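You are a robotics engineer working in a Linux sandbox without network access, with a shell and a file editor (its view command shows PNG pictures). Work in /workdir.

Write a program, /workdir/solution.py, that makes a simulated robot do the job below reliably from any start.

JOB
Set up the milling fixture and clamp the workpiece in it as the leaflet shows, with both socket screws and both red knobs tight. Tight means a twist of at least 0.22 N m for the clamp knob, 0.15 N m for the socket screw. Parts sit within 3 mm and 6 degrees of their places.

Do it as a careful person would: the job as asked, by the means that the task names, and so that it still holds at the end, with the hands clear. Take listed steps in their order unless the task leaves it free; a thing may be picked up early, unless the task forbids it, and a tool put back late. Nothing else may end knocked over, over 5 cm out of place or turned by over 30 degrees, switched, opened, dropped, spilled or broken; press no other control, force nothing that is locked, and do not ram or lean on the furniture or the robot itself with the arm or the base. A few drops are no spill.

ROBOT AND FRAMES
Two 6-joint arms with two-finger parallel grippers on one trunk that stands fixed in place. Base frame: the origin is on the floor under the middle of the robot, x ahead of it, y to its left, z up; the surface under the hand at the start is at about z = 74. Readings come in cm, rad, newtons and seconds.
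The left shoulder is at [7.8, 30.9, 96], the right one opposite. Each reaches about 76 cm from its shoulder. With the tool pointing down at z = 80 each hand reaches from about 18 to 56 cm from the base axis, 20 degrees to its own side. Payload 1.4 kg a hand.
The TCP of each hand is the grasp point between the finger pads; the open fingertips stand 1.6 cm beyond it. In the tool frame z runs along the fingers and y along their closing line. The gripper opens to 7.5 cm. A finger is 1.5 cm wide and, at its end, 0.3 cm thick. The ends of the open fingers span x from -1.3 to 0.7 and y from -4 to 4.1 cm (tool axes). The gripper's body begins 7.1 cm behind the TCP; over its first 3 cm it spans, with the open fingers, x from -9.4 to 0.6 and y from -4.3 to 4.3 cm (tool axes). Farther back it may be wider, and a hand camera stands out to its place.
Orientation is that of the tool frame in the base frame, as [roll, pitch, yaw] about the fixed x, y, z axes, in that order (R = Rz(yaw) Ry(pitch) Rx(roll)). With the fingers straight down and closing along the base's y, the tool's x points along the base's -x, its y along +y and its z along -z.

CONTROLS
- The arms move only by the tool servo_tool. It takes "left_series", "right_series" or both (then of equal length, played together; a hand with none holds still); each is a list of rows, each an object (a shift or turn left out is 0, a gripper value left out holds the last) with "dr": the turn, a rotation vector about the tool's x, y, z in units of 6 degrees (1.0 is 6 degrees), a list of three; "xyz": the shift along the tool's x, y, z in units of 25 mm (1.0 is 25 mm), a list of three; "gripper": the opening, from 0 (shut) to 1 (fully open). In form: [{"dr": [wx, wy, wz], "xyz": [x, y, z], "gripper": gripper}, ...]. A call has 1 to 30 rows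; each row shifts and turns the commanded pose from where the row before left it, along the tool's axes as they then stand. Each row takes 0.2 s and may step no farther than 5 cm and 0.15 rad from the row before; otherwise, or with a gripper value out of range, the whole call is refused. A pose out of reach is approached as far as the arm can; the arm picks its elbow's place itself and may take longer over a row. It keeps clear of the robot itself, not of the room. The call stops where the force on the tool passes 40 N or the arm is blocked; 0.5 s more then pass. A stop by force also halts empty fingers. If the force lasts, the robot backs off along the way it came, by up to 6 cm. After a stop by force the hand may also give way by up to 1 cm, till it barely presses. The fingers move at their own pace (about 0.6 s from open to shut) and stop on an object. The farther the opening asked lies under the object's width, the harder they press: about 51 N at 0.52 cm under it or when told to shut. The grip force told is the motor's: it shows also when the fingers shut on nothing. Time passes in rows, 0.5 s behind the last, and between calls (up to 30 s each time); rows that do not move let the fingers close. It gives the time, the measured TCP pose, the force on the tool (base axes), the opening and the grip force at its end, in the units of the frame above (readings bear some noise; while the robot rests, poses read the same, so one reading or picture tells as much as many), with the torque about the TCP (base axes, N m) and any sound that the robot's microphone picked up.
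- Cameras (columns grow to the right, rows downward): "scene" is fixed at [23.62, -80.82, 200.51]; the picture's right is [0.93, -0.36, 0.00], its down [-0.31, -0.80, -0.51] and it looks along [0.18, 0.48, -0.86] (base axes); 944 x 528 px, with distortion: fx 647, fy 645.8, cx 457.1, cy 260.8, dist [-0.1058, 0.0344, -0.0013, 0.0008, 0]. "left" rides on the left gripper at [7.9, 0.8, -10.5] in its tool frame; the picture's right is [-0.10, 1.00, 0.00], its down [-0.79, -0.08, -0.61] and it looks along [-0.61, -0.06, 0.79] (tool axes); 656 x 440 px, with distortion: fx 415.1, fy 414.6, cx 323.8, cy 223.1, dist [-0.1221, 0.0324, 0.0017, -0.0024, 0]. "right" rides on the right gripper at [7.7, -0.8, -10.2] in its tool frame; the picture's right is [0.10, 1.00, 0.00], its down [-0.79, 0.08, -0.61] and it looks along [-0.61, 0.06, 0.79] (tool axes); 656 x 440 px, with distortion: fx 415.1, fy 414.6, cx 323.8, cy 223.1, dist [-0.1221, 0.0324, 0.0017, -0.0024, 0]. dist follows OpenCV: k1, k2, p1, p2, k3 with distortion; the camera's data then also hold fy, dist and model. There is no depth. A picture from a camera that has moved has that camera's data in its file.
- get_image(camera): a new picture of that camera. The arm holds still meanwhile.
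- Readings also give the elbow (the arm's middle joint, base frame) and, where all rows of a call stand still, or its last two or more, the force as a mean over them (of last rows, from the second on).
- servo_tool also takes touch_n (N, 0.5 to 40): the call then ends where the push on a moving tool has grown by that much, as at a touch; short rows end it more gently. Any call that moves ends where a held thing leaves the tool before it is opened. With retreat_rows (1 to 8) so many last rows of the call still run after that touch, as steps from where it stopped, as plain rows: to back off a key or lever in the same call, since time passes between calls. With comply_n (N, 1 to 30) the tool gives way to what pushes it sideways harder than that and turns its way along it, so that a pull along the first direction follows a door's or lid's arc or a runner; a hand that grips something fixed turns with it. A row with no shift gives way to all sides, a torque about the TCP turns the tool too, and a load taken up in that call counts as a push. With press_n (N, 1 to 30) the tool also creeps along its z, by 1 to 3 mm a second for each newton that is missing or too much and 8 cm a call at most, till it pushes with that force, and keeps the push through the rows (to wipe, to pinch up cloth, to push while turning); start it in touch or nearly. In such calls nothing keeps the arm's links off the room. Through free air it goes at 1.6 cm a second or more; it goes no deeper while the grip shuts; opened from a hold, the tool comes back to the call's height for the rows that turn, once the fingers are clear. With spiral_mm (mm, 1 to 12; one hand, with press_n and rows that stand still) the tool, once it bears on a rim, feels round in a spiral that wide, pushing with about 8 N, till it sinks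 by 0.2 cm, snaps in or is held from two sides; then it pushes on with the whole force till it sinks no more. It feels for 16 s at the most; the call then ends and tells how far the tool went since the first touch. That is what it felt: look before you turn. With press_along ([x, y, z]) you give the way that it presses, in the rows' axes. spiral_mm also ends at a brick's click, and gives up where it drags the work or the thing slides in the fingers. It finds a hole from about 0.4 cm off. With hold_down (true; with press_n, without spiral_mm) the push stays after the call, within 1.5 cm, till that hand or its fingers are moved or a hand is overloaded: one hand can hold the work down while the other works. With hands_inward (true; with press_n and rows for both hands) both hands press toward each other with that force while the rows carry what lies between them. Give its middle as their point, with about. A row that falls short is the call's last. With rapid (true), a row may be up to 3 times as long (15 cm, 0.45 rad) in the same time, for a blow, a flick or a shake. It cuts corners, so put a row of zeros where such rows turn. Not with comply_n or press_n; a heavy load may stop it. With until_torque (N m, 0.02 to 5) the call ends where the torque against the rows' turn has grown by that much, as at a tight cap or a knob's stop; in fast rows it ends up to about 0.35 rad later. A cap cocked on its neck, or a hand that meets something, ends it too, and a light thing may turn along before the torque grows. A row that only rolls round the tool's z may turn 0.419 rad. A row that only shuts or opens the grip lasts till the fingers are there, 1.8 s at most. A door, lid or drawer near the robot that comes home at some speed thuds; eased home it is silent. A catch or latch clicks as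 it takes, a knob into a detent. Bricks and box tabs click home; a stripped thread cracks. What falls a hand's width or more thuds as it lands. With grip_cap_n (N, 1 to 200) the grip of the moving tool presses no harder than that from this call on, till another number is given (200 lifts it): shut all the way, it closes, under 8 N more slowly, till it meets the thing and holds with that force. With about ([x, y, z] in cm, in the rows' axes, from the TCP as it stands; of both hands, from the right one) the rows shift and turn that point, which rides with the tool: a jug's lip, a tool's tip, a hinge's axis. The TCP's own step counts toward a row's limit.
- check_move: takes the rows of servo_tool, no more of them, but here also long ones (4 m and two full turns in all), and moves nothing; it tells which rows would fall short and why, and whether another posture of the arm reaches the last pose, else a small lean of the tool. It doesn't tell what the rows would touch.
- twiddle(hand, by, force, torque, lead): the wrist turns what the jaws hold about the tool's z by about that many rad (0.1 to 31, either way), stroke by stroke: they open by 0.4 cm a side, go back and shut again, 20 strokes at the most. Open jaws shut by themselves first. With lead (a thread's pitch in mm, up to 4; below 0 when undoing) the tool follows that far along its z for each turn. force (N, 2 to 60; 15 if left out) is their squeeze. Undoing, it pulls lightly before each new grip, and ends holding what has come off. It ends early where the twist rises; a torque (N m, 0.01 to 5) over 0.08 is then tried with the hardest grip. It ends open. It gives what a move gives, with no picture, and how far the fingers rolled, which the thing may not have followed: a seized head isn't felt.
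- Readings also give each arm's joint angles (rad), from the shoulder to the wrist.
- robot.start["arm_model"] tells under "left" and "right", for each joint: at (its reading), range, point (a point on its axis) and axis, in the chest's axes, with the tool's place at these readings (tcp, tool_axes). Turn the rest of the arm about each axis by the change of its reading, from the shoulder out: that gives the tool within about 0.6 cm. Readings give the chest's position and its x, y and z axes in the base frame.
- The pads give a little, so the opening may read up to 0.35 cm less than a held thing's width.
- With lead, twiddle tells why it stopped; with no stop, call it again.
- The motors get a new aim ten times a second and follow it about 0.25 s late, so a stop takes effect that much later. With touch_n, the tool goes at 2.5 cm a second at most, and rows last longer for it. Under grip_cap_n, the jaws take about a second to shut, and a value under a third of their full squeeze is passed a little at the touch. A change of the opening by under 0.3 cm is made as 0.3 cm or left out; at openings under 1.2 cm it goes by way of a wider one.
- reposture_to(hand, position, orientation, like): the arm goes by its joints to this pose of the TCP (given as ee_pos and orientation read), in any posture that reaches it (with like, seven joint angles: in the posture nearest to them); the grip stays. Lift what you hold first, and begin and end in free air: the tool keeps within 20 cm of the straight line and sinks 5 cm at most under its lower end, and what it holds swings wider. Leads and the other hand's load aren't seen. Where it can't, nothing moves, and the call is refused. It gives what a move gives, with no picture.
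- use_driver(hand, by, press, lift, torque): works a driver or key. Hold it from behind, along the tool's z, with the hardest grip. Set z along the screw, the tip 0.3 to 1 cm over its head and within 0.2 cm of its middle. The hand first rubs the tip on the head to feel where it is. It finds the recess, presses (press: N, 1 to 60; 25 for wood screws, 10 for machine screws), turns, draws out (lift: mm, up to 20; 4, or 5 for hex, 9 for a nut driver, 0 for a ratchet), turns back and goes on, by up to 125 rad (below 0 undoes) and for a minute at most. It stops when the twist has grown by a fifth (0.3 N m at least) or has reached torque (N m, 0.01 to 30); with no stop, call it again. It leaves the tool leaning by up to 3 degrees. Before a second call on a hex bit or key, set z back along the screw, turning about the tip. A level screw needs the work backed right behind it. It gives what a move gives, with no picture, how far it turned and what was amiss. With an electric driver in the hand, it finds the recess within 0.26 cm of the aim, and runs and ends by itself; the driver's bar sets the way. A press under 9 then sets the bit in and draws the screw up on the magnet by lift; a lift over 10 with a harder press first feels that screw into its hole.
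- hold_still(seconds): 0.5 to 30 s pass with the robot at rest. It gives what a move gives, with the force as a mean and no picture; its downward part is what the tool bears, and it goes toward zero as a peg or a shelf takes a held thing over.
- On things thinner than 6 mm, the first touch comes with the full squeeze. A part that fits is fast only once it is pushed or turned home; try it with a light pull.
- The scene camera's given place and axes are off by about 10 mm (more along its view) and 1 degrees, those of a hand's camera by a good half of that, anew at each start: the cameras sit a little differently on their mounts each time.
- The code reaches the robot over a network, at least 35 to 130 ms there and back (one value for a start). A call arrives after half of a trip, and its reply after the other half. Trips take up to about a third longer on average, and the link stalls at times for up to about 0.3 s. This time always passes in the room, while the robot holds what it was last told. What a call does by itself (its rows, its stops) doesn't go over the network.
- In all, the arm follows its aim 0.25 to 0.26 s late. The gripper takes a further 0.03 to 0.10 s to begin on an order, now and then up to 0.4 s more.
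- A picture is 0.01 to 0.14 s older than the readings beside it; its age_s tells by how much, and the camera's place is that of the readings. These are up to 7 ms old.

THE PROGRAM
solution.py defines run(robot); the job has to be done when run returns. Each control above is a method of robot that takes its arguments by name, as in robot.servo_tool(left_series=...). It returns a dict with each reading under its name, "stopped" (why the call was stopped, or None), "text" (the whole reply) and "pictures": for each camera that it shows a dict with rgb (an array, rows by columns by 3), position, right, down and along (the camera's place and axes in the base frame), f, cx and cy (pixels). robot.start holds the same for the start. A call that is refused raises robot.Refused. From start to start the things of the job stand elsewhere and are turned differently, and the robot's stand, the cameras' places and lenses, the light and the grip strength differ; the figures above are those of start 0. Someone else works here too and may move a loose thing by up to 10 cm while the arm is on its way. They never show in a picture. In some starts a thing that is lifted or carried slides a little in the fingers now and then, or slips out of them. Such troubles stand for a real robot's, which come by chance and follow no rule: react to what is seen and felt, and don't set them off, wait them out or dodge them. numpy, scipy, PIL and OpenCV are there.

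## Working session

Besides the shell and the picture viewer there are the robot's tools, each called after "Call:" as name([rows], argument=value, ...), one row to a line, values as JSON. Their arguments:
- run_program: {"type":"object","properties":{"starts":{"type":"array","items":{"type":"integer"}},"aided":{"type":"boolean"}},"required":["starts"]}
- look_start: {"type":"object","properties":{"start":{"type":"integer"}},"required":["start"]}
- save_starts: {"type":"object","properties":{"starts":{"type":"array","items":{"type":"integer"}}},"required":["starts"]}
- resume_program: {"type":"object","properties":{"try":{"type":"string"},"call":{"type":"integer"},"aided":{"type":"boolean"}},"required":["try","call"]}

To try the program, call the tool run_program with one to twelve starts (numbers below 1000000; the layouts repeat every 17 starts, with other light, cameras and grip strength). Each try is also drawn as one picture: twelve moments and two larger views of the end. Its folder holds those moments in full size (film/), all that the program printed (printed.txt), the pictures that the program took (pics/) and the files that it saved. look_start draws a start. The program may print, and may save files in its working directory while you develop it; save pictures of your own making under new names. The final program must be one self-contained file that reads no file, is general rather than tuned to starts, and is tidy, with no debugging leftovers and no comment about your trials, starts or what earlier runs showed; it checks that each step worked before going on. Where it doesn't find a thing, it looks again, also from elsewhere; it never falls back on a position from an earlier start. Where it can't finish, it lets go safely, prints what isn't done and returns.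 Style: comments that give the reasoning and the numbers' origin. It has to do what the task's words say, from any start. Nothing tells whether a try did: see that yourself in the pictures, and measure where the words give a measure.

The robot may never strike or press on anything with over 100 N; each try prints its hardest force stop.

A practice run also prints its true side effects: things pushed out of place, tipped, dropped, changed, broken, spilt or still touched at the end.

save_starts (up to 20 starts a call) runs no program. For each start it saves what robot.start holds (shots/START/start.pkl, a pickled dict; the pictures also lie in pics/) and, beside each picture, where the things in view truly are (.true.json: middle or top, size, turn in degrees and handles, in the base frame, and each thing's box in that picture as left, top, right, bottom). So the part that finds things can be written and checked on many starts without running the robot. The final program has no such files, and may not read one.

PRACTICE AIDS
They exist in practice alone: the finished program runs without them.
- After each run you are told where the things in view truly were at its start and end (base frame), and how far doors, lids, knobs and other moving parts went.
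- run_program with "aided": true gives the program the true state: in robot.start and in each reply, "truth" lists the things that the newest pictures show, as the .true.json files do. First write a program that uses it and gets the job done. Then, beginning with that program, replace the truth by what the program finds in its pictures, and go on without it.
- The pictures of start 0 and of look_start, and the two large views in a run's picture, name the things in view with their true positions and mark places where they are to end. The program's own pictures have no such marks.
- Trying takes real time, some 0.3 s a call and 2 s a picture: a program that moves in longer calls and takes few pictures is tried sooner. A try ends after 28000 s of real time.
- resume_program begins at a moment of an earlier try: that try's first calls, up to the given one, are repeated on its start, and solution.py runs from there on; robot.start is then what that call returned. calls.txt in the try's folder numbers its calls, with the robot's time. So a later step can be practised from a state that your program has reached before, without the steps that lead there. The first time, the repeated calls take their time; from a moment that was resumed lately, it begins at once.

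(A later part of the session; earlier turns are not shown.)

```bash
cd /workdir && cat dev/src/30_view.py dev/src/40_shapes.py
```

```text
# --------------------------------------------------------------------------- pictures

GAMMA = 2.2


def camera_pose(shot):
    axes = np.array([shot["right"], shot["down"], shot["along"]], float).T
    return pose(shot["position"], rot(rotvec(axes)))


class Picture:
    """A pinhole picture. It has `camera`, `focal`, `middle`, `size`, `image` and `open`."""

    def pixels(self, X):
        """Pixels of points in the camera's frame."""
        return X[..., :2] / np.maximum(X[..., 2:], .5) * self.focal + self.middle

    def project(self, X):
        return self.pixels(apply(inv(self.camera), X))

    def rays(self, pixels):
        """Directions in the camera's frame."""
        flat = (np.asarray(pixels, float) - self.middle) / self.focal
        return np.concatenate([flat, np.ones(flat.shape[:-1] + (1,))], -1)

    def on_level(self, pixels, z):
        """Where the pixels' rays meet the height z."""
        C = self.camera
        d = self.rays(pixels) @ C[:3, :3].T
        return C[:3, 3] + d * ((z - C[2, 3]) / np.minimum(d[..., 2:], -1e-3))

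    def shows(self, X):
        return sample(self.open, self.project(X), cv2.INTER_NEAREST) > 0

    def paint(self, clouds, grow=0):
        """A mask of the outlines of convex point clouds, given in the camera's frame."""
        mask = np.zeros(self.size[::-1], np.uint8)
        for X in clouds:
            if X[:, 2].max() > 1:
                hull = cv2.convexHull(np.round(self.pixels(X) * 8).astype(np.int32))
                cv2.fillConvexPoly(mask, hull, 1, shift=3)
                if grow:
                    cv2.polylines(mask, [hull], True, 1, 2 * grow + 1, shift=3)
        return mask

    def covered(self, things, grow=0):
        seen = inv(self.camera)
        return self.paint([apply(seen @ thing.T, piece.points) for thing in things for piece in thing.shape.pieces], grow)


class View(Picture):
    """A hand camera's picture, freed of distortion, with the arm's state at that time."""

    BORDER = np.array([36, 24])     # room for the corners, which the undistortion draws out

    def __init__(self, arm, shot):
        self.arm, self.links, self.opening = arm, arm.links(), arm.opening
        self.mend = pose(arm.shift)     # what the calibration misses here
        self.focal = np.array([shot["f"], shot["fy"]])
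        self.middle = np.array([shot["cx"], shot["cy"]]) + self.BORDER
        self.size = np.array(shot["rgb"].shape[1::-1]) + 2 * self.BORDER
        lens = lambda c: np.array([[shot["f"], 0, c[0]], [0, shot["fy"], c[1]], [0, 0, 1]])
        maps = cv2.initUndistortRectifyMap(lens(self.middle - self.BORDER), np.array(shot["dist"], float),
                                           None, lens(self.middle), tuple(self.size), cv2.CV_32FC1)
        rgb = np.ascontiguousarray(shot["rgb"], np.uint8)
        self.rgb = cv2.remap(rgb, *maps, cv2.INTER_CUBIC, borderMode=cv2.BORDER_REPLICATE)
        self.inside = cv2.remap(np.ones(rgb.shape[:2], np.uint8), *maps, cv2.INTER_NEAREST) > 0

    @property
    def tool(self):
        return self.mend @ self.arm.stand @ self.arm.chain.tool(self.arm.true(self.links))

    @property
    def camera(self):
        return self.tool @ self.arm.eye

    def free(self, grow):
        """The pixels that the hand itself doesn't cover."""
        return self.inside & (self.paint([apply(inv(self.arm.eye), X) for X in hand_outline(self.opening)], grow) == 0)

    def open(self):
        return self.free(4)

    def image(self):
        return cv2.GaussianBlur(self.rgb.astype(np.float32) ** GAMMA, (0, 0), .7) ** (1 / GAMMA)


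class Patch(Picture):
    """A view redrawn on the xy plane of a frame, `half` cm to each side, `step` cm a pixel."""

    def __init__(self, view, frame, half, step):
        self.view, self.frame, self.step = view, frame, step
        camera = view.camera
        eye = apply(inv(frame), [camera[:3, 3]])[0]
        self.camera = pose(camera[:3, 3], frame[:3, :3] * [1, -1, -1])
        self.size = 2 * np.ceil(np.broadcast_to(half, 2) / step).astype(int) + 1
        self.focal, self.middle = eye[2] / step, (self.size - 1) / 2 + eye[:2] * [1, -1] / step
        ends = np.array([[0, 0], [1, 0], [1, 1], [0, 1]], np.float32) * self.size
        seen = self.rays(ends) @ self.camera[:3, :3].T @ camera[:3, :3]
        square = (seen * np.r_[view.focal, 1] + seen[:, 2:] * np.r_[view.middle, 0])
        self.warp = np.linalg.lstsq(np.c_[ends, np.ones(4)], square, rcond=None)[0].T
        self.fine = int(np.clip(step * view.focal[0] / norm(eye) + .5, 1, 5))
        ahead = np.tensordot(self.warp[2, :2], np.meshgrid(*map(np.arange, self.size)), 1) + self.warp[2, 2] > 0
        self.open = (self.redrawn(view.open) > .9) & ahead

    def redrawn(self, image):
        """Drawn finer first and then averaged, so that nothing thin is lost."""
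        k = self.fine
        warp = self.warp @ [[1 / k, 0, .5 / k - .5], [0, 1 / k, .5 / k - .5], [0, 0, 1]]
        fine = cv2.warpPerspective(image.astype(np.float32, copy=False), warp, tuple(self.size * k),
                                   flags=cv2.INTER_LINEAR | cv2.WARP_INVERSE_MAP)
        return cv2.resize(fine, tuple(self.size), interpolation=cv2.INTER_AREA)

    def image(self):
        return self.redrawn(self.view.image)

    def place(self, column, row):
        return apply(self.frame, [level((np.array([column, row]) - (self.size - 1) / 2) * [1, -1] * self.step)])[0]


def sample(image, pixels, method=cv2.INTER_LINEAR):
    """The image's values at pixels (... x 2); 0 outside it."""
    flat = np.asarray(pixels, np.float32).reshape(-1, 2)
    wide = np.resize(flat, (len(flat) // 1024 + 1, 1024, 2))     # remap takes no longer rows
    values = cv2.remap(image.view(np.uint8) if image.dtype == bool else image, wide, None, method)
    return values.reshape(-1, *image.shape[2:])[:len(flat)].reshape(pixels.shape[:-1] + image.shape[2:])


def coloured(image, table, colour):
    """The pixels of a colour. Judged against the table's, which takes out light and cast.

    The bounds lie between the clusters that the things form in log(R/G) and log(B/G).
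    """
    shade = image / table + .03
    red, blue, light = np.log(shade[..., 0] / shade[..., 1]), np.log(shade[..., 2] / shade[..., 1]), shade.mean(-1)
    grey = (abs(red) < .3) & (abs(blue) < .3)
    return {"red": (red > .45) & (blue > -.35),
            "blue": (blue > .35) & (red < -.15),
            "yellow": (blue < -.62) & (red > .05),
            "wood": (blue > -.7) & (blue < -.17) & (red > .14) & (red < .6),
            "black": grey & (light < np.where(red + blue > .08, .7, .45)),
            "steel": grey & (red + blue > .07) & (light > .35),
            "table": (abs(red) < .04) & (abs(blue) < .05) & (light > .45)}[colour]


def find_edges(image, pixels, normals, contrast, reach):
    """Search along each normal for a clear step nearby; gives its offset (px) and its height.

    `contrast` weighs the channels of a step outward; where it is zero any step counts.
    """
    offsets = np.arange(-reach - 1, reach + 1.01, .5)
    along = normals[:, None, ::-1] * [1, -1]
    across = pixels[:, None] + offsets[:, None] * normals[:, None]
    profile = sum(sample(image, across + k * along) ** GAMMA for k in (-1, 0, 1)) / 3
    # Only in linear light does a blurred edge stay in its place; the scale is kept as in the picture.
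    profile /= GAMMA * (profile.mean(1, keepdims=True) + 500) ** (1 - 1 / GAMMA)
    slope = profile[:, 2:] - profile[:, :-2]
    step = np.where(contrast.any(1)[:, None], (slope * contrast[:, None]).sum(2), norm(slope))
    a, b, c = step[:, :-2], step[:, 1:-1], step[:, 2:]
    peaks = np.where((b >= a) & (b >= c) & (b > 0), b, 0)
    row, best = np.arange(len(step)), (peaks / (peaks + 25) * np.exp(-(offsets[2:-2] / reach) ** 2)).argmax(1)
    a, b, c = a[row, best], b[row, best], c[row, best]
    return offsets[best + 2] + .5 * np.clip(.5 * (a - c) / np.minimum(a - 2 * b + c, -1e-6), -1, 1), peaks[row, best]


def edge_rows(view, camera, X, normals, pivot):
    """How far points move along their picture normals (px) for a nudge about the pivot."""
    Y = apply(inv(camera), X)
    flat = normals * view.focal / Y[:, 2:]
    g = np.c_[flat, -(flat * Y[:, :2]).sum(1) / Y[:, 2]] @ camera[:3, :3].T
    return np.c_[g, np.cross(X - pivot, g)]


# --------------------------------------------------------------------------- shapes
# All sizes (cm) were measured on the things themselves. The plate, in its own frame:

POST_HOLES = np.array([[0, 10.8], [0, -10.8]])          # blue rings
PIN_HOLES = np.array([[1.5, 3.8], [-1.5, -3.8]])        # yellow rings
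BUTTON_HOLES = np.array([[-1.5, 3.8], [1.5, -3.8]])     # black rings
BALL_HOLES = np.array([[6.6, -5.8]])                    # white ring
TAPPED_HOLES = np.array([[6.6, 6.4], [6.6, 2.8]])
STUDS = np.array([[0, 7.8], [0, -7.8]])
HOLES = np.vstack([POST_HOLES, PIN_HOLES, BUTTON_HOLES, BALL_HOLES, TAPPED_HOLES])
PLATE_X, PLATE_Y = (-5, 9), (-13, 13)
RING_RADIUS, RING_HEIGHT = .87, .06
STUD_TOP = 6.3

# A finger, in the tool frame, is a plate: straight on the camera's side, slanting on the other.
FINGER = np.array([[1.6, -.7, .3],          # z, its edge away from the camera, thickness
                   [-1, -3.2, .6],
                   [-5, -7.3, 1.9],
                   [-7.1, -9.4, 1.9]])
FINGER_EDGE = .7
FINGERTIPS = np.array([[.62, -3.9, 1.48], [.62, 3.9, 1.48]])    # the open fingers' corners


def level(xy, z=0.):
    xy = np.asarray(xy, float)
    return np.concatenate([xy, np.full(xy.shape[:-1] + (1,), z)], -1)


def circle(count):
    angle = np.arange(count) * 2 * np.pi / count
    return np.c_[np.cos(angle), np.sin(angle), 0 * angle]


def corners(x, y, z):
    return np.array(list(itertools.product(x, y, z)), float)


def hand_outline(opening):
    """Convex point clouds that cover what the hand camera sees of the hand."""
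    clouds = [corners((-9.4, 1.3), (-6, 6), (-5.9, -9))]
    for side in (-1, 1):
        rings = [corners((back, FINGER_EDGE), side * (opening / 2 + np.array([0, thick])), [z])
                 for z, back, thick in FINGER]
        clouds += [np.vstack(pair) for pair in zip(rings, rings[1:])]
    return clouds


def hand_balls(opening, shut=None):
    """Balls (x, y, z, radius) that fill the hand, its fingers anywhere from `shut` to `opening`.

    Those far from the fingertips are 0.6 cm too large: small turns move them more.
    """
    balls = []
    inner = opening if shut is None else shut
    for z in (1.45, 1, .5, 0, -.6, -1.3, -2.1, -3, -4, -5.2, -6.4):
        back, thick = (np.interp(-z, -FINGER[:, 0], FINGER[:, k]) for k in (1, 2))
        r = thick / 2
        for x in np.linspace(back + r, FINGER_EDGE - r, int((FINGER_EDGE - back) / (.45 + 1.2 * r)) + 2):
            for y in np.linspace(inner, opening, int((opening - inner) / (1.2 + 2 * r) + .9) + 1) / 2 + r:
                balls += [[x, y, z, r], [x, -y, z, r]]
    balls += [[*p, 2.1] for p in corners(np.linspace(-7.9, -.8, 4), np.linspace(-4, 4, 5), [-8.6])]
    balls += [[-4.4, 0, z, 4.6] for z in (-13, -16.6)]                      # motor and wrist
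    balls += [[*(p @ turn(1, rad(37.6)) + [8.6, 0, -11.4]), 1] for p in corners((-.8, .8), (-1.4, 0, 1.4), (-.8, .8))]   # camera
    balls += [[x, 0, -12.5, 2] for x in (1.5, 4, 6.5)]                      # its stalk
    return np.array(balls)


class Piece:
    """A convex piece of a thing, with its faces' planes and points along its edges."""

    def __init__(self, colour, points, turned=False):
        self.colour, self.points, self.turned = colour, np.asarray(points, float), turned
        low, high = self.points.min(0), self.points.max(0)
        self.middle, self.half = (low + high) / 2, (high - low) / 2
        hull = ConvexHull(self.points)
        self.planes = np.unique(hull.equations.round(6), axis=0)
        # Each row of `edges`: a point, the edge's direction and length there, its two faces' normals.
        edges = []
        for face, corner in np.argwhere(hull.neighbors > np.arange(len(hull.neighbors))[:, None]):
            normals = hull.equations[[face, hull.neighbors[face, corner]], :3]
            if normals[0] @ normals[1] < .9999:
                a, b = self.points[np.delete(hull.simplices[face], corner)]
                count = min(int(norm(b - a) / .2) + 1, 40)
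                edges += [np.r_[a + (b - a) * (k + .5) / count, (b - a) / count, normals.ravel()] for k in range(count)]
        self.edges = np.array(edges)

    def distance(self, X):
        """Distance of points from the box or cylinder round the piece; below 0 inside."""
        if self.colour == "paper":
            return (X @ self.planes[:, :3].T + self.planes[:, 3]).max(-1)
        d = abs(X - self.middle)
        if self.turned:
            d = np.stack([np.hypot(d[..., 0], d[..., 1]), d[..., 2]], -1) - self.half[::2]
        else:
            d = d - self.half
        return norm(np.maximum(d, 0)) + np.minimum(d.max(-1), 0)

    def hides(self, eye, X):
        """Whether the piece lies between the eye and each point."""
        height = self.planes[:, :3] @ eye + self.planes[:, 3] + .02
        slope = (X - eye) @ self.planes[:, :3].T
        with np.errstate(divide="ignore", invalid="ignore"):
            crossing = -height / slope
        enters = np.where(slope < 0, crossing, 0).max(1, initial=0)
        return enters < np.where(slope >= 0, crossing, 1).min(1, initial=1)


def turned(colour, *profile, at=(0, 0)):
    """A piece from its (radius, height) pairs."""
    return Piece(colour, np.vstack([r * circle(24) + [*at, z] for r, z in profile]), True)


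def block(colour, x, y, z):
    return Piece(colour, corners(x, y, z))


def box(colour, length, width, height):
    return block(colour, (-length / 2, length / 2), (-width / 2, width / 2), (0, height))


class Shape:
    """A kind of thing, the right way up, with the origin in the middle of its underside.

    `holes` are (x, y, radius), right through. `folds` is how many turned copies look the
    same; 0 for a round thing. `rests` are the (roll, pitch) in degrees at which it can lie.
    """

    def __init__(self, name, pieces, holes=(), folds=1, rests=(), colour=None):
        self.name, self.pieces, self.holes, self.folds = name, pieces, holes, folds
        self.rests = [turn(1, rad(pitch)) @ turn(0, rad(roll)) for roll, pitch in ((0, 0), *rests)]
        self.colour = colour or pieces[-1].colour
        self.points = np.vstack([piece.points for piece in pieces])
        self.middle = (self.points.min(0) + self.points.max(0)) / 2
        self.radius = norm(self.points - self.middle).max()
        self.height = self.points[:, 2].max()
        ring = circle(20)
        rims = [np.c_[[x, y, z] + r * ring, np.cross(EZ, ring) * r * np.pi / 10, np.tile(np.r_[up, up], (20, 1))]
                for x, y, r in holes for z, up in ((self.height, EZ), (0, -EZ))]
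        # Bare steel mirrors the table and hardly shows: beside a coloured piece its edges count half.
        faint = lambda piece: np.repeat([1, .5 if piece.colour == "steel" != self.colour else 1, 1, 1], 3)
        self.edges = np.vstack([piece.edges * faint(piece) for piece in pieces] + rims)
        # Some points all over its outside, for the clearance when it is carried.
        self.skin = self.edges[np.unique(np.round(self.edges[:, :3] / .7), axis=0, return_index=True)[1], :3]

    def resting(self, R, place):
        """The pose with the axes R whose middle is over `place` and whose lowest point is at its height."""
        T = pose(place - R @ self.middle, R)
        return shifted(T, EZ * (place[2] - apply(T, self.points)[:, 2].min()))

    def attitudes(self, step=10, rests=None):
        """The different ways it can lie, every so many degrees."""
        for rest in rests or self.rests:
            span = 360 if abs(rest[2, 2]) < .99 else 360 / self.folds if self.folds else 1
            yield from turn(2, rad(np.arange(0, span, step))) @ rest

    def outline(self, eye):
        """The edges that show from a point: outlines, creases over 35 degrees and holes' rims."""
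        X, first, second = self.edges[:, :3], self.edges[:, 6:9], self.edges[:, 9:]
        a, b = ((eye - X) * first).sum(1) > 0, ((eye - X) * second).sum(1) > 0
        bend = (first * second).sum(1)
        edges = self.edges[(a != b) | (a & ((bend < .82) | (bend > .9999)))]
        for piece in self.pieces if len(self.pieces) > 1 else ():
            edges = edges[~piece.hides(eye, edges[:, :3])]
        return edges


class Thing:
    def __init__(self, shape, T):
        self.shape, self.T = shape, T

    @property
    def middle(self):
        return apply(self.T, [self.shape.middle])[0]

    def distance(self, X):
        X = apply(inv(self.T), X)
        return np.min([piece.distance(X) for piece in self.shape.pieces], axis=0)

    def hides(self, eye, X):
        eye, X = apply(inv(self.T), [eye])[0], apply(inv(self.T), X)
        return np.any([piece.hides(eye, X) for piece in self.shape.pieces], axis=0)


def peg(name, colour, top, *more):
    """The pins, buttons, posts and the ball all have the same shank and the same collar."""
    return Shape(name, [turned("steel", (.42, 0), (.5, .08), (.5, 1.2)), turned(colour, (.8, 1.2), (.8, top)), *more],
                 folds=0, rests=[(0, 90)] + [(0, 180)] * (not more), colour=colour)


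BUTTON = peg("rest button", "black", 2.4)
POST = peg("heel post", "blue", 4.2)
PIN = peg("shoulder pin", "yellow", 2.4, turned("yellow", (.49, 2.4), (.49, 3.3), (.42, 3.6), (.27, 3.9)))
BALL = peg("tooling ball", "steel", 2.4, turned("steel", (.3, 2.4), (.3, 3.1)),
           turned("steel", *[(.6 * np.sin(a), 3.6 - .6 * np.cos(a)) for a in np.linspace(.4, 2.95, 7)]))
SCREW = Shape("socket screw", [turned("black", (.27, 0), (.39, .12), (.39, 2.2)), turned("black", (.65, 2.2), (.65, 3))],
              folds=0, rests=[(0, 81), (0, 180)])
WASHER = Shape("washer", [turned("yellow", (1.1, 0), (1.1, .8))], [(0, 0, .47)], folds=0)
LOBES = circle(48) * (1.65 + .15 * np.cos(np.arange(48) * np.pi / 4))[:, None]
KNOB = Shape("clamp knob", [turned("steel", (.9, 0), (.9, 1.1)),
                            Piece("red", np.vstack([size * LOBES + z * EZ for size, z in
                                                    ((.92, 1.1), (1, 1.23), (1, 2.2), (.9, 2.4))]), True)],
             folds=6, rests=[(0, 180), (90, 0)])
# A convex piece spans the hollows between the lobes; no edge is to be seen there.
KNOB.edges = KNOB.edges[(np.cos(6 * np.arctan2(*KNOB.edges[:, 1::-1].T)) > -.1) | (norm(KNOB.edges[:, :2]) < 1)]
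BLOCK = Shape("setting block", [box("yellow", 6, 2.4, 1.6)], [(-1.8, 0, .5), (1.8, 0, .5)], folds=2, rests=[(90, 0)])
WORKPIECE = Shape("workpiece", [box("steel", 11.2, 5.6, 1.8)], [(0, 0, 1.5), (3.8, -1.5, .55), (-3.8, 1.5, .55)], folds=2)
STRAP = Shape("strap clamp", [Piece("black", np.vstack([corners((-4.1, 3.5), (-1.2, 1.2), (0, .6)),     # nose at +x
                                                        corners((-4.1, 2.3), (-1.2, 1.2), [1.2])]))],
              [(0, 0, .53)], rests=[(180, 0), (90, 0), (-90, 0)])

# Things that are only in the way.
PLUG_BLOCK = Shape("plug block", [box("wood", 18, 8.8, 2)], folds=2)
KEY_BLOCK = Shape("key block", [box("wood", 17, 5, 3)], folds=2)
KEY = Shape("hex key", [turned("steel", (.35, 0), (.35, 8.2)), block("yellow", (-3.6, 3.6), (-.9, .9), (8.2, 10))], folds=2)
LEAFLET = Shape("leaflet", [Piece("paper", np.vstack([corners((0, 20), (-21.5, 21.5), [0]),     # from its foot
                                                      corners((12, 14), (-21.5, 21.5), [27])]))])
PLATE = Shape("plate", [block("plate", PLATE_X, PLATE_Y, (TABLE, 0)),
                        block("plate", PLATE_X, (-15, 15), (TABLE, TABLE + .6))])
STUD = Shape("stud", [turned("steel", (.4, 0), (.4, STUD_TOP - .1), (.3, STUD_TOP))])
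TRUNK = Shape("trunk", [block("black", (-15, 14), (-44, 44), (0, 91)),      # in the base frame
                        block("black", (-15, 6), (-7, 7), (0, 170))])
HAND = Shape("hand", [block("black", (-9.4, 1), (-6, 6), (-21, 1.6)), block("black", (0, 10), (-2, 2), (-14, -10))])
# Until it has been looked at, all up to 14 cm over the table or over 62 cm ahead counts as taken.
UNSEEN = Shape("unseen", [block("black", (18, 120), (-120, 120), (0, 88)),
                          block("black", (62, 120), (-120, 120), (0, 170))])
```

```bash
cd /workdir && cat dev/src/55_fit.py dev/src/60_find.py dev/src/70_plan.py
```

```text
# --------------------------------------------------------------------------- fitting a shape to pictures

def shown_edges(picture, thing, others=()):
    """The thing's edges that a picture should show: points, pixels, normals and lengths (px)."""
    camera = picture.camera
    edges = thing.shape.outline(apply(inv(thing.T), [camera[:3, 3]])[0])
    X, seen = apply(thing.T, edges[:, :3]), inv(camera) @ thing.T
    at = picture.pixels(apply(seen, edges[:, :3]))
    step = picture.pixels(apply(seen, edges[:, :3] + edges[:, 3:6])) - at
    shown = sample(picture.open, at, cv2.INTER_NEAREST) > 0
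    for other in others:
        shown &= ~other.hides(camera[:3, 3], X)
    return X[shown], at[shown], unit(step[shown])[:, ::-1] * [-1, 1], norm(step[shown])


def in_front(picture, thing, others):
    """Those of the other things that may hide some of a thing."""
    sight = np.linspace(thing.middle, picture.camera[:3, 3], 25)
    return [other for other in others if other is not thing and other.distance(sight).min() < thing.shape.radius + .5]


def edge_field(image, table):
    """Two layers: the edges' doubled direction, at full length where they are clear."""
    dx, dy = (cv2.Sobel(image, cv2.CV_32F, *order, scale=1 / 8) for order in ((1, 0), (0, 1)))
    xx, yy, xy = (dx * dx).sum(2), (dy * dy).sum(2), (dx * dy).sum(2)
    return (np.dstack([xx - yy, 2 * xy]) / (xx + yy + (.045 * table.mean()) ** 2)[..., None]).astype(np.float32)


def doubled(normals):
    return np.stack([normals[..., 0] ** 2 - normals[..., 1] ** 2, 2 * normals[..., 0] * normals[..., 1]], -1)


def features(patch, colour):
    """Three layers: the edge field and the colour's mask."""
    table = patch.view.arm.table
    inner = cv2.erode(patch.open.view(np.uint8), np.ones((3, 3), np.uint8))
    # Shadows pass for black too, so that colour counts the more the darker it is.
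    worth = np.clip(1.6 - 3.5 * (patch.image / table).mean(2), 0, 1) if colour == "black" else 1.
    layers = np.dstack([edge_field(cv2.GaussianBlur(patch.image, (0, 0), .7), table),
                        np.where(coloured(patch.image, table, colour), worth, -1)])
    return (layers * inner[..., None]).astype(np.float32)


def likeness(patch, layers, thing, reach, others=()):
    """How well the picture fits the thing (1 at best), for each shift of up to `reach` pixels."""
    _, at, normals, length = shown_edges(patch, thing, others)
    template = np.zeros_like(layers)
    column, row = np.round(at).astype(int).T
    np.add.at(template[..., :2], (row, column), doubled(normals) * length[:, None] * .5 / (length.sum() + 10))
    seen = inv(patch.camera) @ thing.T
    own = patch.paint([apply(seen, piece.points) for piece in thing.shape.pieces if piece.colour == thing.shape.colour])
    whole = patch.covered([thing])
    around = cv2.dilate(own, np.ones((7, 7), np.uint8)) > cv2.dilate(own, np.ones((3, 3), np.uint8))
    inside = own > patch.paint([apply(seen, [x, y, thing.shape.height] + r * circle(12)) for x, y, r in thing.shape.holes])
    clear = patch.covered(others) == 0
    for mask, sign in ((inside & clear, 1), (around & clear & (whole == 0), -1)):
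        template[..., 2] += mask * (sign * .25 / (mask.sum() + 5))
    return cv2.matchTemplate(layers, np.ascontiguousarray(template[reach:-reach, reach:-reach]), cv2.TM_CCORR)


def best_match(views, shape, poses, reach, others=(), plane=np.eye(3), slop=.25):
    """Which of the poses, shifted by up to `reach` cm in a plane, fits the views best.

    The poses lie near one another. The views may disagree by `slop` cm. Gives the score and the thing.
    """
    step = shape.radius / 16
    things = [Thing(shape, T) for T in poses]
    frame = pose(np.mean([thing.middle for thing in things], 0), plane)
    pixels, spread = int(reach / step) + 1, np.ones((2 * int(slop / step + .5) + 1,) * 2, np.uint8)
    scores = 0
    for view in views:
        steepness = max(unit(view.camera[:3, 3] - frame[:3, 3]) @ plane[:, 2], .5)
        patch = Patch(view, frame, reach + 1.3 * shape.radius / steepness, step)
        layers, hiding = features(patch, shape.colour), in_front(view, things[0], others)
        maps = [likeness(patch, layers, thing, pixels, hiding) for thing in things]
        scores = scores + np.array([.9 * cv2.dilate(m, spread) + .1 * cv2.GaussianBlur(m, (0, 0), 2) for m in maps])
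    which, row, column = np.unravel_index(scores.argmax(), scores.shape)
    return scores.max() / len(views), Thing(shape, shifted(poses[which], plane @ [column - pixels, pixels - row, 0] * step))


def facing(view, place):
    """Axes whose z points from a place to the camera."""
    z = unit(view.camera[:3, 3] - place)
    x = unit(np.cross(z, view.camera[:3, 1]))
    return np.c_[x, np.cross(z, x), z]


def fit_edges(picture, thing, freedom, reaches, others=()):
    """Move a thing until its edges lie on those in a picture.

    The columns of `freedom` (6 x n) are the nudges about its middle that it is likely to need.
    Gives the share of its edges that agree.
    """
    start, pivot, amounts = thing.T, thing.middle, np.zeros(freedom.shape[1])
    camera = picture.camera
    for reach in reaches:
        X, at, normals, length = shown_edges(picture, thing, others)
        if len(X) < 8:
            return 0
        offset, height = find_edges(picture.image, at, normals, np.zeros((len(X), 3)), reach)
        weight = np.minimum(length / 6, 1) * np.clip(height / 10 - .4, 0, 1) / (1 + (offset * 2 / reach) ** 2) ** 2 * 9 / reach ** 2
        J = edge_rows(picture, camera, X, normals, thing.middle) @ freedom
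        amounts = amounts + np.linalg.solve(J.T * weight @ J + np.eye(len(amounts)), J.T @ (weight * offset) - amounts)
        nudge = freedom @ amounts
        thing.T = shifted(about(pivot, rot(nudge[3:])) @ start, nudge[:3])
    return length @ ((abs(offset) < .9) & (height > 7)) / length.sum()


def refine(view, thing, freedom, others=()):
    """Fit a thing that `best_match` has placed; gives the share of its edges that agree."""
    coarse = max(thing.shape.radius / 8 * view.focal[0] / norm(view.camera[:3, 3] - thing.middle), 5)
    return fit_edges(view, thing, freedom, np.r_[np.geomspace(coarse, 2, 10).round(), 2, 2], in_front(view, thing, others))


def register(view, marks, others, near):
    """Mend a close view's pose on the plate and on `marks`, things whose places are exact.

    Edges count the more the closer they are to the point `near`. Tells whether it worked.
    """
    camera = view.camera
    eye = camera[:3, 3]
    edges = [(PLATE_EDGES, None)]
    for mark in marks:
        own = mark.shape.outline(apply(inv(mark.T), [eye])[0])
        edges.append((np.c_[apply(mark.T, own[:, :3]), unit(own[:, 3:6]) @ mark.T[:3, :3].T, 0 * own[:, :3]], mark))
    edges = np.vstack([own[~np.any([other.hides(eye, own[:, :3] + slack) for other in (*marks, *others)
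                                    if other is not mark for slack in .12 * circle(4)], axis=0)] for own, mark in edges])
    edges = edges[view.shows(edges[:, :3]) & (edges[:, 2] > -.05)]
    # First the shift across the line of sight is searched for, as the calibration may be 5 mm off here.
    X, steps = apply(inv(camera), edges[:, :3]), np.arange(-.6, .61, .04)
    normals = unit(view.project(edges[:, :3] + .01 * edges[:, 3:6]) - view.pixels(X))[:, ::-1] * [-1, 1]
    shifts = corners(steps, steps, [0]) @ (camera[:3, :3].T @ facing(view, near)).T
    field = cv2.GaussianBlur(edge_field(view.image, view.arm.table) * view.open[..., None], (0, 0), 1)
    weight = 1 / (1 + (norm(edges[:, :3] - near) / 8) ** 2)
    score = (sample(field, view.pixels(X - shifts[:, None])) * doubled(normals)).sum(2) @ weight
    shift = shifts[(score * (1 - .3 * norm(shifts) ** 2)).argmax()]
    camera, information, good, share = fit_camera(view, camera @ pose(shift), edges, (4, 4, 3, 3, 2, 2), .12)
    if good > 25 and share > .3:
        view.mend = camera @ inv(view.camera) @ view.mend
        view.arm.shift = near - apply(inv(view.mend), [near])[0]
    return good, share


ON_TABLE = np.diag([.6, .6, .15, .02, .02, .12])        # how far a resting thing's fit may yet move


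def recognise(view, thing, reach, heights, others):
    """The best fits of a thing: about as it is thought to lie, and in each way that it can lie within `reach` cm.

    Gives (quality, thing) pairs, best first; the quality is the mean of the match and of the
    share of edges that agree.
    """
    shape, plane, fits = thing.shape, facing(view, thing.middle), []
    searches = [([thing.T], .5)] + [([shape.resting(R, level(thing.middle[:2], z)) for R in shape.attitudes(rests=[rest])], reach)
                                    for rest, z in itertools.product(shape.rests, heights)]
    for poses, reach in searches:
        score, seen = best_match([view], shape, poses, reach, others, plane, 0)
        # It was shifted across the line of sight; along that line it gets back to its height.
        sight = seen.middle - view.camera[:3, 3]
        seen.T = shifted(seen.T, sight * np.clip((poses[0][2, 3] - seen.T[2, 3]) / min(sight[2], -1), -.3, .3))
        if score > .2:
            turns = rad([-10, -5, 0, 5, 10] if shape.folds or abs(seen.T[2, 2]) < .9 else [0])
            score, seen = best_match([view], shape, [about(seen.middle, R) @ seen.T for R in turn(2, turns)], .3, others, plane, 0)
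            score += refine(view, seen, ON_TABLE, others)
        fits.append((score / 2, seen))
    return sorted(fits, key=lambda fit: -fit[0])


def fit_in_hand(view, shape, grasp, others=()):
    """Where a part sits between the fingers; the pads leave it only their own plane to move in.

    Gives the share of its edges that agree, and its pose in the tool frame.
    """
    tool = view.tool
    x, y, z = tool[:3, :3].T
    pivot = tool[:3, 3] + z
    across = np.cross(y, unit(pivot - view.camera[:3, 3]))
    field = cv2.GaussianBlur(edge_field(view.image, view.arm.table) * view.open[..., None], (0, 0), 1)
    freedom = np.zeros((6, 5))
    freedom[:3, :3], freedom[3:, 3], freedom[3:, 4] = np.c_[.15 * x, .03 * y, .15 * z], .05 * y, .005 * z
    steps, fits = np.arange(-.8, .81, .04), []
    for angle in rad(np.arange(-30, 31, 5)):
        thing = Thing(shape, about(pivot, rot(y * angle)) @ tool @ grasp)
        X, _, normals, length = shown_edges(view, thing, others)
        found = (sample(field, view.project(X + steps[:, None, None] * across)) * doubled(normals)).sum(2)
        score = found @ length / (length.sum() + 10) * (1 - .4 * abs(steps))
        thing.T = shifted(thing.T, steps[score.argmax()] * across)
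        fits.append((score.max() * (1 - .5 * abs(angle)), angle, thing))
    rated = []
    for _, angle, thing in sorted(fits, key=lambda fit: -fit[0] - (abs(fit[1]) < .01))[:4]:
        share = fit_edges(view, thing, freedom, (5, 4, 4, 3, 3, 2, 2, 2), others)
        change = gap(thing.T, tool @ grasp)
        rated.append((share - .3 * norm(change[3:]) - .05 * norm(change[:3]), share, inv(tool) @ thing.T))
    return max(rated, key=lambda fit: fit[0])[1:]


# --------------------------------------------------------------------------- finding things on the table

TABLE_MIDDLE, TABLE_HALF = np.array([8., 0]), np.array([27.5, 65])      # the part of it that the arms reach
EXPECTED = {PLUG_BLOCK: 1, KEY_BLOCK: 1, KEY: 1, KNOB: 2, POST: 2, BLOCK: 1, PIN: 2, WASHER: 2,
            STRAP: 2, BUTTON: 2, SCREW: 2, WORKPIECE: 1, BALL: 1}


def table_colour(views):
    """The commonest colour where the table must be, beside the plate."""
    spots = corners(np.arange(-15, 20, 1.), np.r_[-60:-18, 18:60], [TABLE])
    return np.median(np.vstack([sample(view.image, view.project(spots[view.shows(spots)])) for view in views]), axis=0)


def find_leaflet(views):
    """The leaflet's foot is a straight line with bare table before it and none behind."""
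    frame = pose([32, 0, TABLE])
    patches = [Patch(view, frame, (24, 55), .5) for view in views]
    seen = sum(patch.open for patch in patches)
    bare = sum(patch.open & coloured(patch.image, patch.view.arm.table, "table") for patch in patches)
    table = np.where(seen > 0, np.where(bare > .3 * seen, 1, -1), 0).astype(np.float32)
    behind, before = corners((.5, 2, 4, 6), np.arange(-20, 21), [0]), corners((-.7, -1.5, -3), np.arange(-20, 21), [0])
    beside = corners((0, 1, 2, 3), (-24, -23, -22, 22, 23, 24), [0])
    T = pose(corners(np.arange(16, 44, .5), np.arange(-24, 25, 1.5), [TABLE])[:, None], turn(2, rad(np.arange(-40, 41, 2))))
    value = lambda X: sample(table, (apply(T, X) - frame[:3, 3])[..., :2] * [2, -2] + (patches[0].size - 1) / 2).sum(-1)
    score = value(before) + value(beside) - value(behind)
    return Thing(LEAFLET, T[np.unravel_index(score.argmax(), score.shape)])


def candidates(views, colour, known, middle, half, heights):
    """Places where most views show the colour and no known thing accounts for it; largest first."""
    loose = [(coloured(view.image, view.arm.table, colour) & view.open, view.covered(known, 4) == 0) for view in views]
    loose = [(cv2.dilate(cv2.morphologyEx((mask & clear).view(np.uint8), cv2.MORPH_OPEN, np.ones((3, 3), np.uint8)),
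                         np.ones((5, 5), np.uint8)), clear) for mask, clear in loose]
    found = []
    for z in heights:
        votes = voters = 0
        for view, (mask, clear) in zip(views, loose):
            patch = Patch(view, pose(level(middle, z)), half, .25)
            patch.fine = 1
            weight = patch.open * patch.redrawn(clear) / norm(view.camera[:3, 3] - patch.on_level(
                np.dstack(np.meshgrid(*map(np.arange, patch.size))), z)) ** 2
            votes, voters = votes + weight * patch.redrawn(mask), voters + weight
        _, _, stats, middles = cv2.connectedComponentsWithStats((votes > .6 * voters + 1e-4).view(np.uint8))
        found += [(area / 16, patch.place(*at)) for area, at in zip(stats[1:, 4], middles[1:]) if area > 5]
    kept = []
    for area, place in sorted(found, key=lambda x: -x[0]):
        if all(norm((place - other)[:2]) > 1 + .4 * np.sqrt(size) for size, other in kept):
            kept.append((area, place))
    return kept


def best_views(views, place, radius, known, count=3):
    """The nearest views that show all round a place."""
    X = place + np.vstack([radius * circle(8), radius / 2 * circle(4), [[0, 0, 0], EZ]])
    rated = []
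    for view in views:
        eye = view.camera[:3, 3]
        shown = view.shows(X)
        if shown.mean() > .4 and unit(eye - place)[2] > .4:
            for thing in known:
                shown &= ~thing.hides(eye, X) | (thing.distance(X) < 0)
            rated.append((shown.mean() ** 4 / norm(eye - place), view))
    rated.sort(key=lambda x: -x[0])
    return [view for rating, view in rated[:count] if rating > .3 * rated[0][0]]


def support(place, known):
    """The heights at which something over a place may rest."""
    heights = {TABLE}
    for thing in known:
        for piece in thing.shape.pieces:
            if not piece.turned and thing.T[2, 2] > .99 and thing.shape is not LEAFLET:
                top = thing.T[2, 3] + piece.points[:, 2].max()
                if piece.distance(apply(inv(thing.T), [np.r_[place[:2], top - .1]]))[0] < .9:
                    heights.add(round(top, 1))
    return sorted(heights)


def identify(views, shapes, place, area, known):
    """The best fit of each shape that could be what is seen at a place; the best one first."""
    fits = []
    for shape in shapes:
        own = best_views(views, place, shape.radius * .8, known)
        if own and .025 < area / shape.radius ** 2 < 8:
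            heights = [TABLE + .5] if shape is KEY else support(place, known) if shape.radius < 6 else [TABLE]
            poses = [shape.resting(R, level(place[:2], z)) for R in shape.attitudes() for z in heights]
            fits.append(best_match(own, shape, poses, .6 + .5 * shape.radius, known))
    return sorted(fits, key=lambda fit: -fit[0])


def survey(views, known, middle, half):
    """The things that are still missing, as far as the views show them in a part of the table.

    The large and the bright are taken first, and explain their pixels.
    """
    missing = {shape: count - sum(thing.shape is shape for thing in known) for shape, count in EXPECTED.items()}
    known, found = list(known), []
    for colour in ("wood", "red", "blue", "yellow", "black", "steel"):
        shapes = [shape for shape in EXPECTED if shape.colour == colour and missing[shape] > 0]
        heights = (TABLE + .6, TABLE + 1.9, TABLE + 3) + (TABLE + 9.6,) * (KEY in shapes)
        for area, place in candidates(views, colour, known, middle, half, heights) if shapes else ():
            if all(thing.distance(place[None])[0] > .2 for _, thing in found):
                fits = identify(views, [shape for shape in shapes if (shape is KEY) == (place[2] > 5)], place, area, known)
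                if fits and fits[0][0] > (.33 if colour == "steel" else .4):
                    found.append(fits[0])
                    known.append(fits[0][1])
    found.sort(key=lambda fit: -fit[0])
    LOG('survey', [(t.shape.name[-6:], round(float(x), 2), t.middle.round(1)) for x, t in found])
    return [thing for shape, count in missing.items() for thing in [thing for _, thing in found if thing.shape is shape][:count]]


# --------------------------------------------------------------------------- keeping clear

def arm_balls(arm, q, hand):
    """Middles and radii of balls that fill the hand and the arm, for joint angles q (n x 6)."""
    joints = apply(arm.stand, arm.chain.joints(q))
    share = np.array([0, .25, .5, .75, 1])[:, None]
    forearm = joints[:, 1:2] * (1 - share) + joints[:, 2:3] * share
    return (np.concatenate([apply(arm.tool(q), hand[:, :3]), forearm], 1),
            np.r_[hand[:, 3], [5.] * len(share)])


def clearance(X, radii, things, floor=TABLE, enough=3.):
    """The least room (cm, up to `enough`) that each set of balls X (n x m x 3) has."""
    room = np.minimum((X[..., 2] - radii).min(1) - floor, enough)
    reach = radii + enough
    low, high = (X - reach[:, None]).min((0, 1)), (X + reach[:, None]).max((0, 1))
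    under = X[..., 2] - reach
    for thing in things:
        points = apply(thing.T, thing.shape.points)
        a, b = points.min(0), points.max(0)
        if (a < high).all() and (b > low).all():
            i, j = np.nonzero((under < b[2]) & (abs(X[..., 0] - (a[0] + b[0]) / 2) < reach + (b[0] - a[0]) / 2)
                              & (abs(X[..., 1] - (a[1] + b[1]) / 2) < reach + (b[1] - a[1]) / 2))
            np.minimum.at(room, i, thing.distance(X[i, j]) - radii[j])
    return room


def route(arm, start, goal, room_at, margin=1.5):
    """Joint angles from start to goal: up, across no higher than need be, and down; or None.

    `room_at(q)` gives the clearance. Near the two ends the way may be as tight as they are.
    """
    span = max(abs(goal - start).max() / .1, norm(arm.tool(goal)[:3, 3] - arm.tool(start)[:3, 3]) / 1.5)
    share = np.linspace(0, 1, int(span) + 2)
    level_way = start + share[:, None] * (goal - start)
    ends = room_at(level_way[[0, -1]]) - .1
    needed = np.minimum(margin, np.minimum(ends[0] + .4 * share * span, ends[1] + .4 * (1 - share) * span))
    rises = np.r_[np.arange(-9, 12, 1.5), 12:31:3]
    grid = arm.chain.raised(level_way[:, None], rises)
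    free = room_at(grid.reshape(-1, 6)).reshape(grid.shape[:2]) >= needed[:, None]
    free &= (arm.slack(grid) > .03) | (rises >= 0)
    # The cheapest chain of free cells; within a column it may climb while the cells are free.
    cost, came = np.where(rises == 0, 0, np.inf), []
    for column in free:
        stretch = np.where(column, np.cumsum(~column), np.nan)
        total = np.where(stretch[:, None] == stretch, cost + .3 * abs(rises[:, None] - rises), np.inf)
        cost = total.min(1) + .5 * rises
        came.append(total.argmin(1))
    chain = [list(rises).index(0)]
    if np.isinf(cost[chain[0]]):
        return None
    for before in came[::-1]:
        chain.insert(0, before[chain[0]])
    height = arm.tool(level_way)[:, 2, 3]
    z = height + np.maximum(rises[chain[:-1]], rises[chain[1:]])
    z = np.minimum(np.maximum.accumulate(z), np.maximum.accumulate(z[::-1])[::-1])     # no dips
    way = arm.chain.raised(level_way, z - height)
    up, down = (arm.chain.raised(level_way[k], np.linspace(0, z[k] - height[k], int((z[k] - height[k]) / 1.5) + 2))
                for k in (0, -1))
    if ((room_at(way) < needed - .3).any() or arm.slack(way).min() < min(arm.slack(level_way).min(), .02) - .005
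            or any(room_at(leg).min() < min(end, margin) - .15 for leg, end in zip((up, down), ends))):
        return None
    return np.vstack([up[1:], thinned(way), down[::-1][1:]])


def thinned(path, tolerance=.006):
    """The path without the points that lie about on the way between their neighbours."""
    if len(path) < 3:
        return path[1:]
    off = abs(path - np.linspace(path[0], path[-1], len(path))).max(1)
    worst = off.argmax()
    if off[worst] < tolerance:
        return path[-1:]
    return np.vstack([thinned(path[:worst + 1], tolerance), thinned(path[worst:], tolerance)])
```

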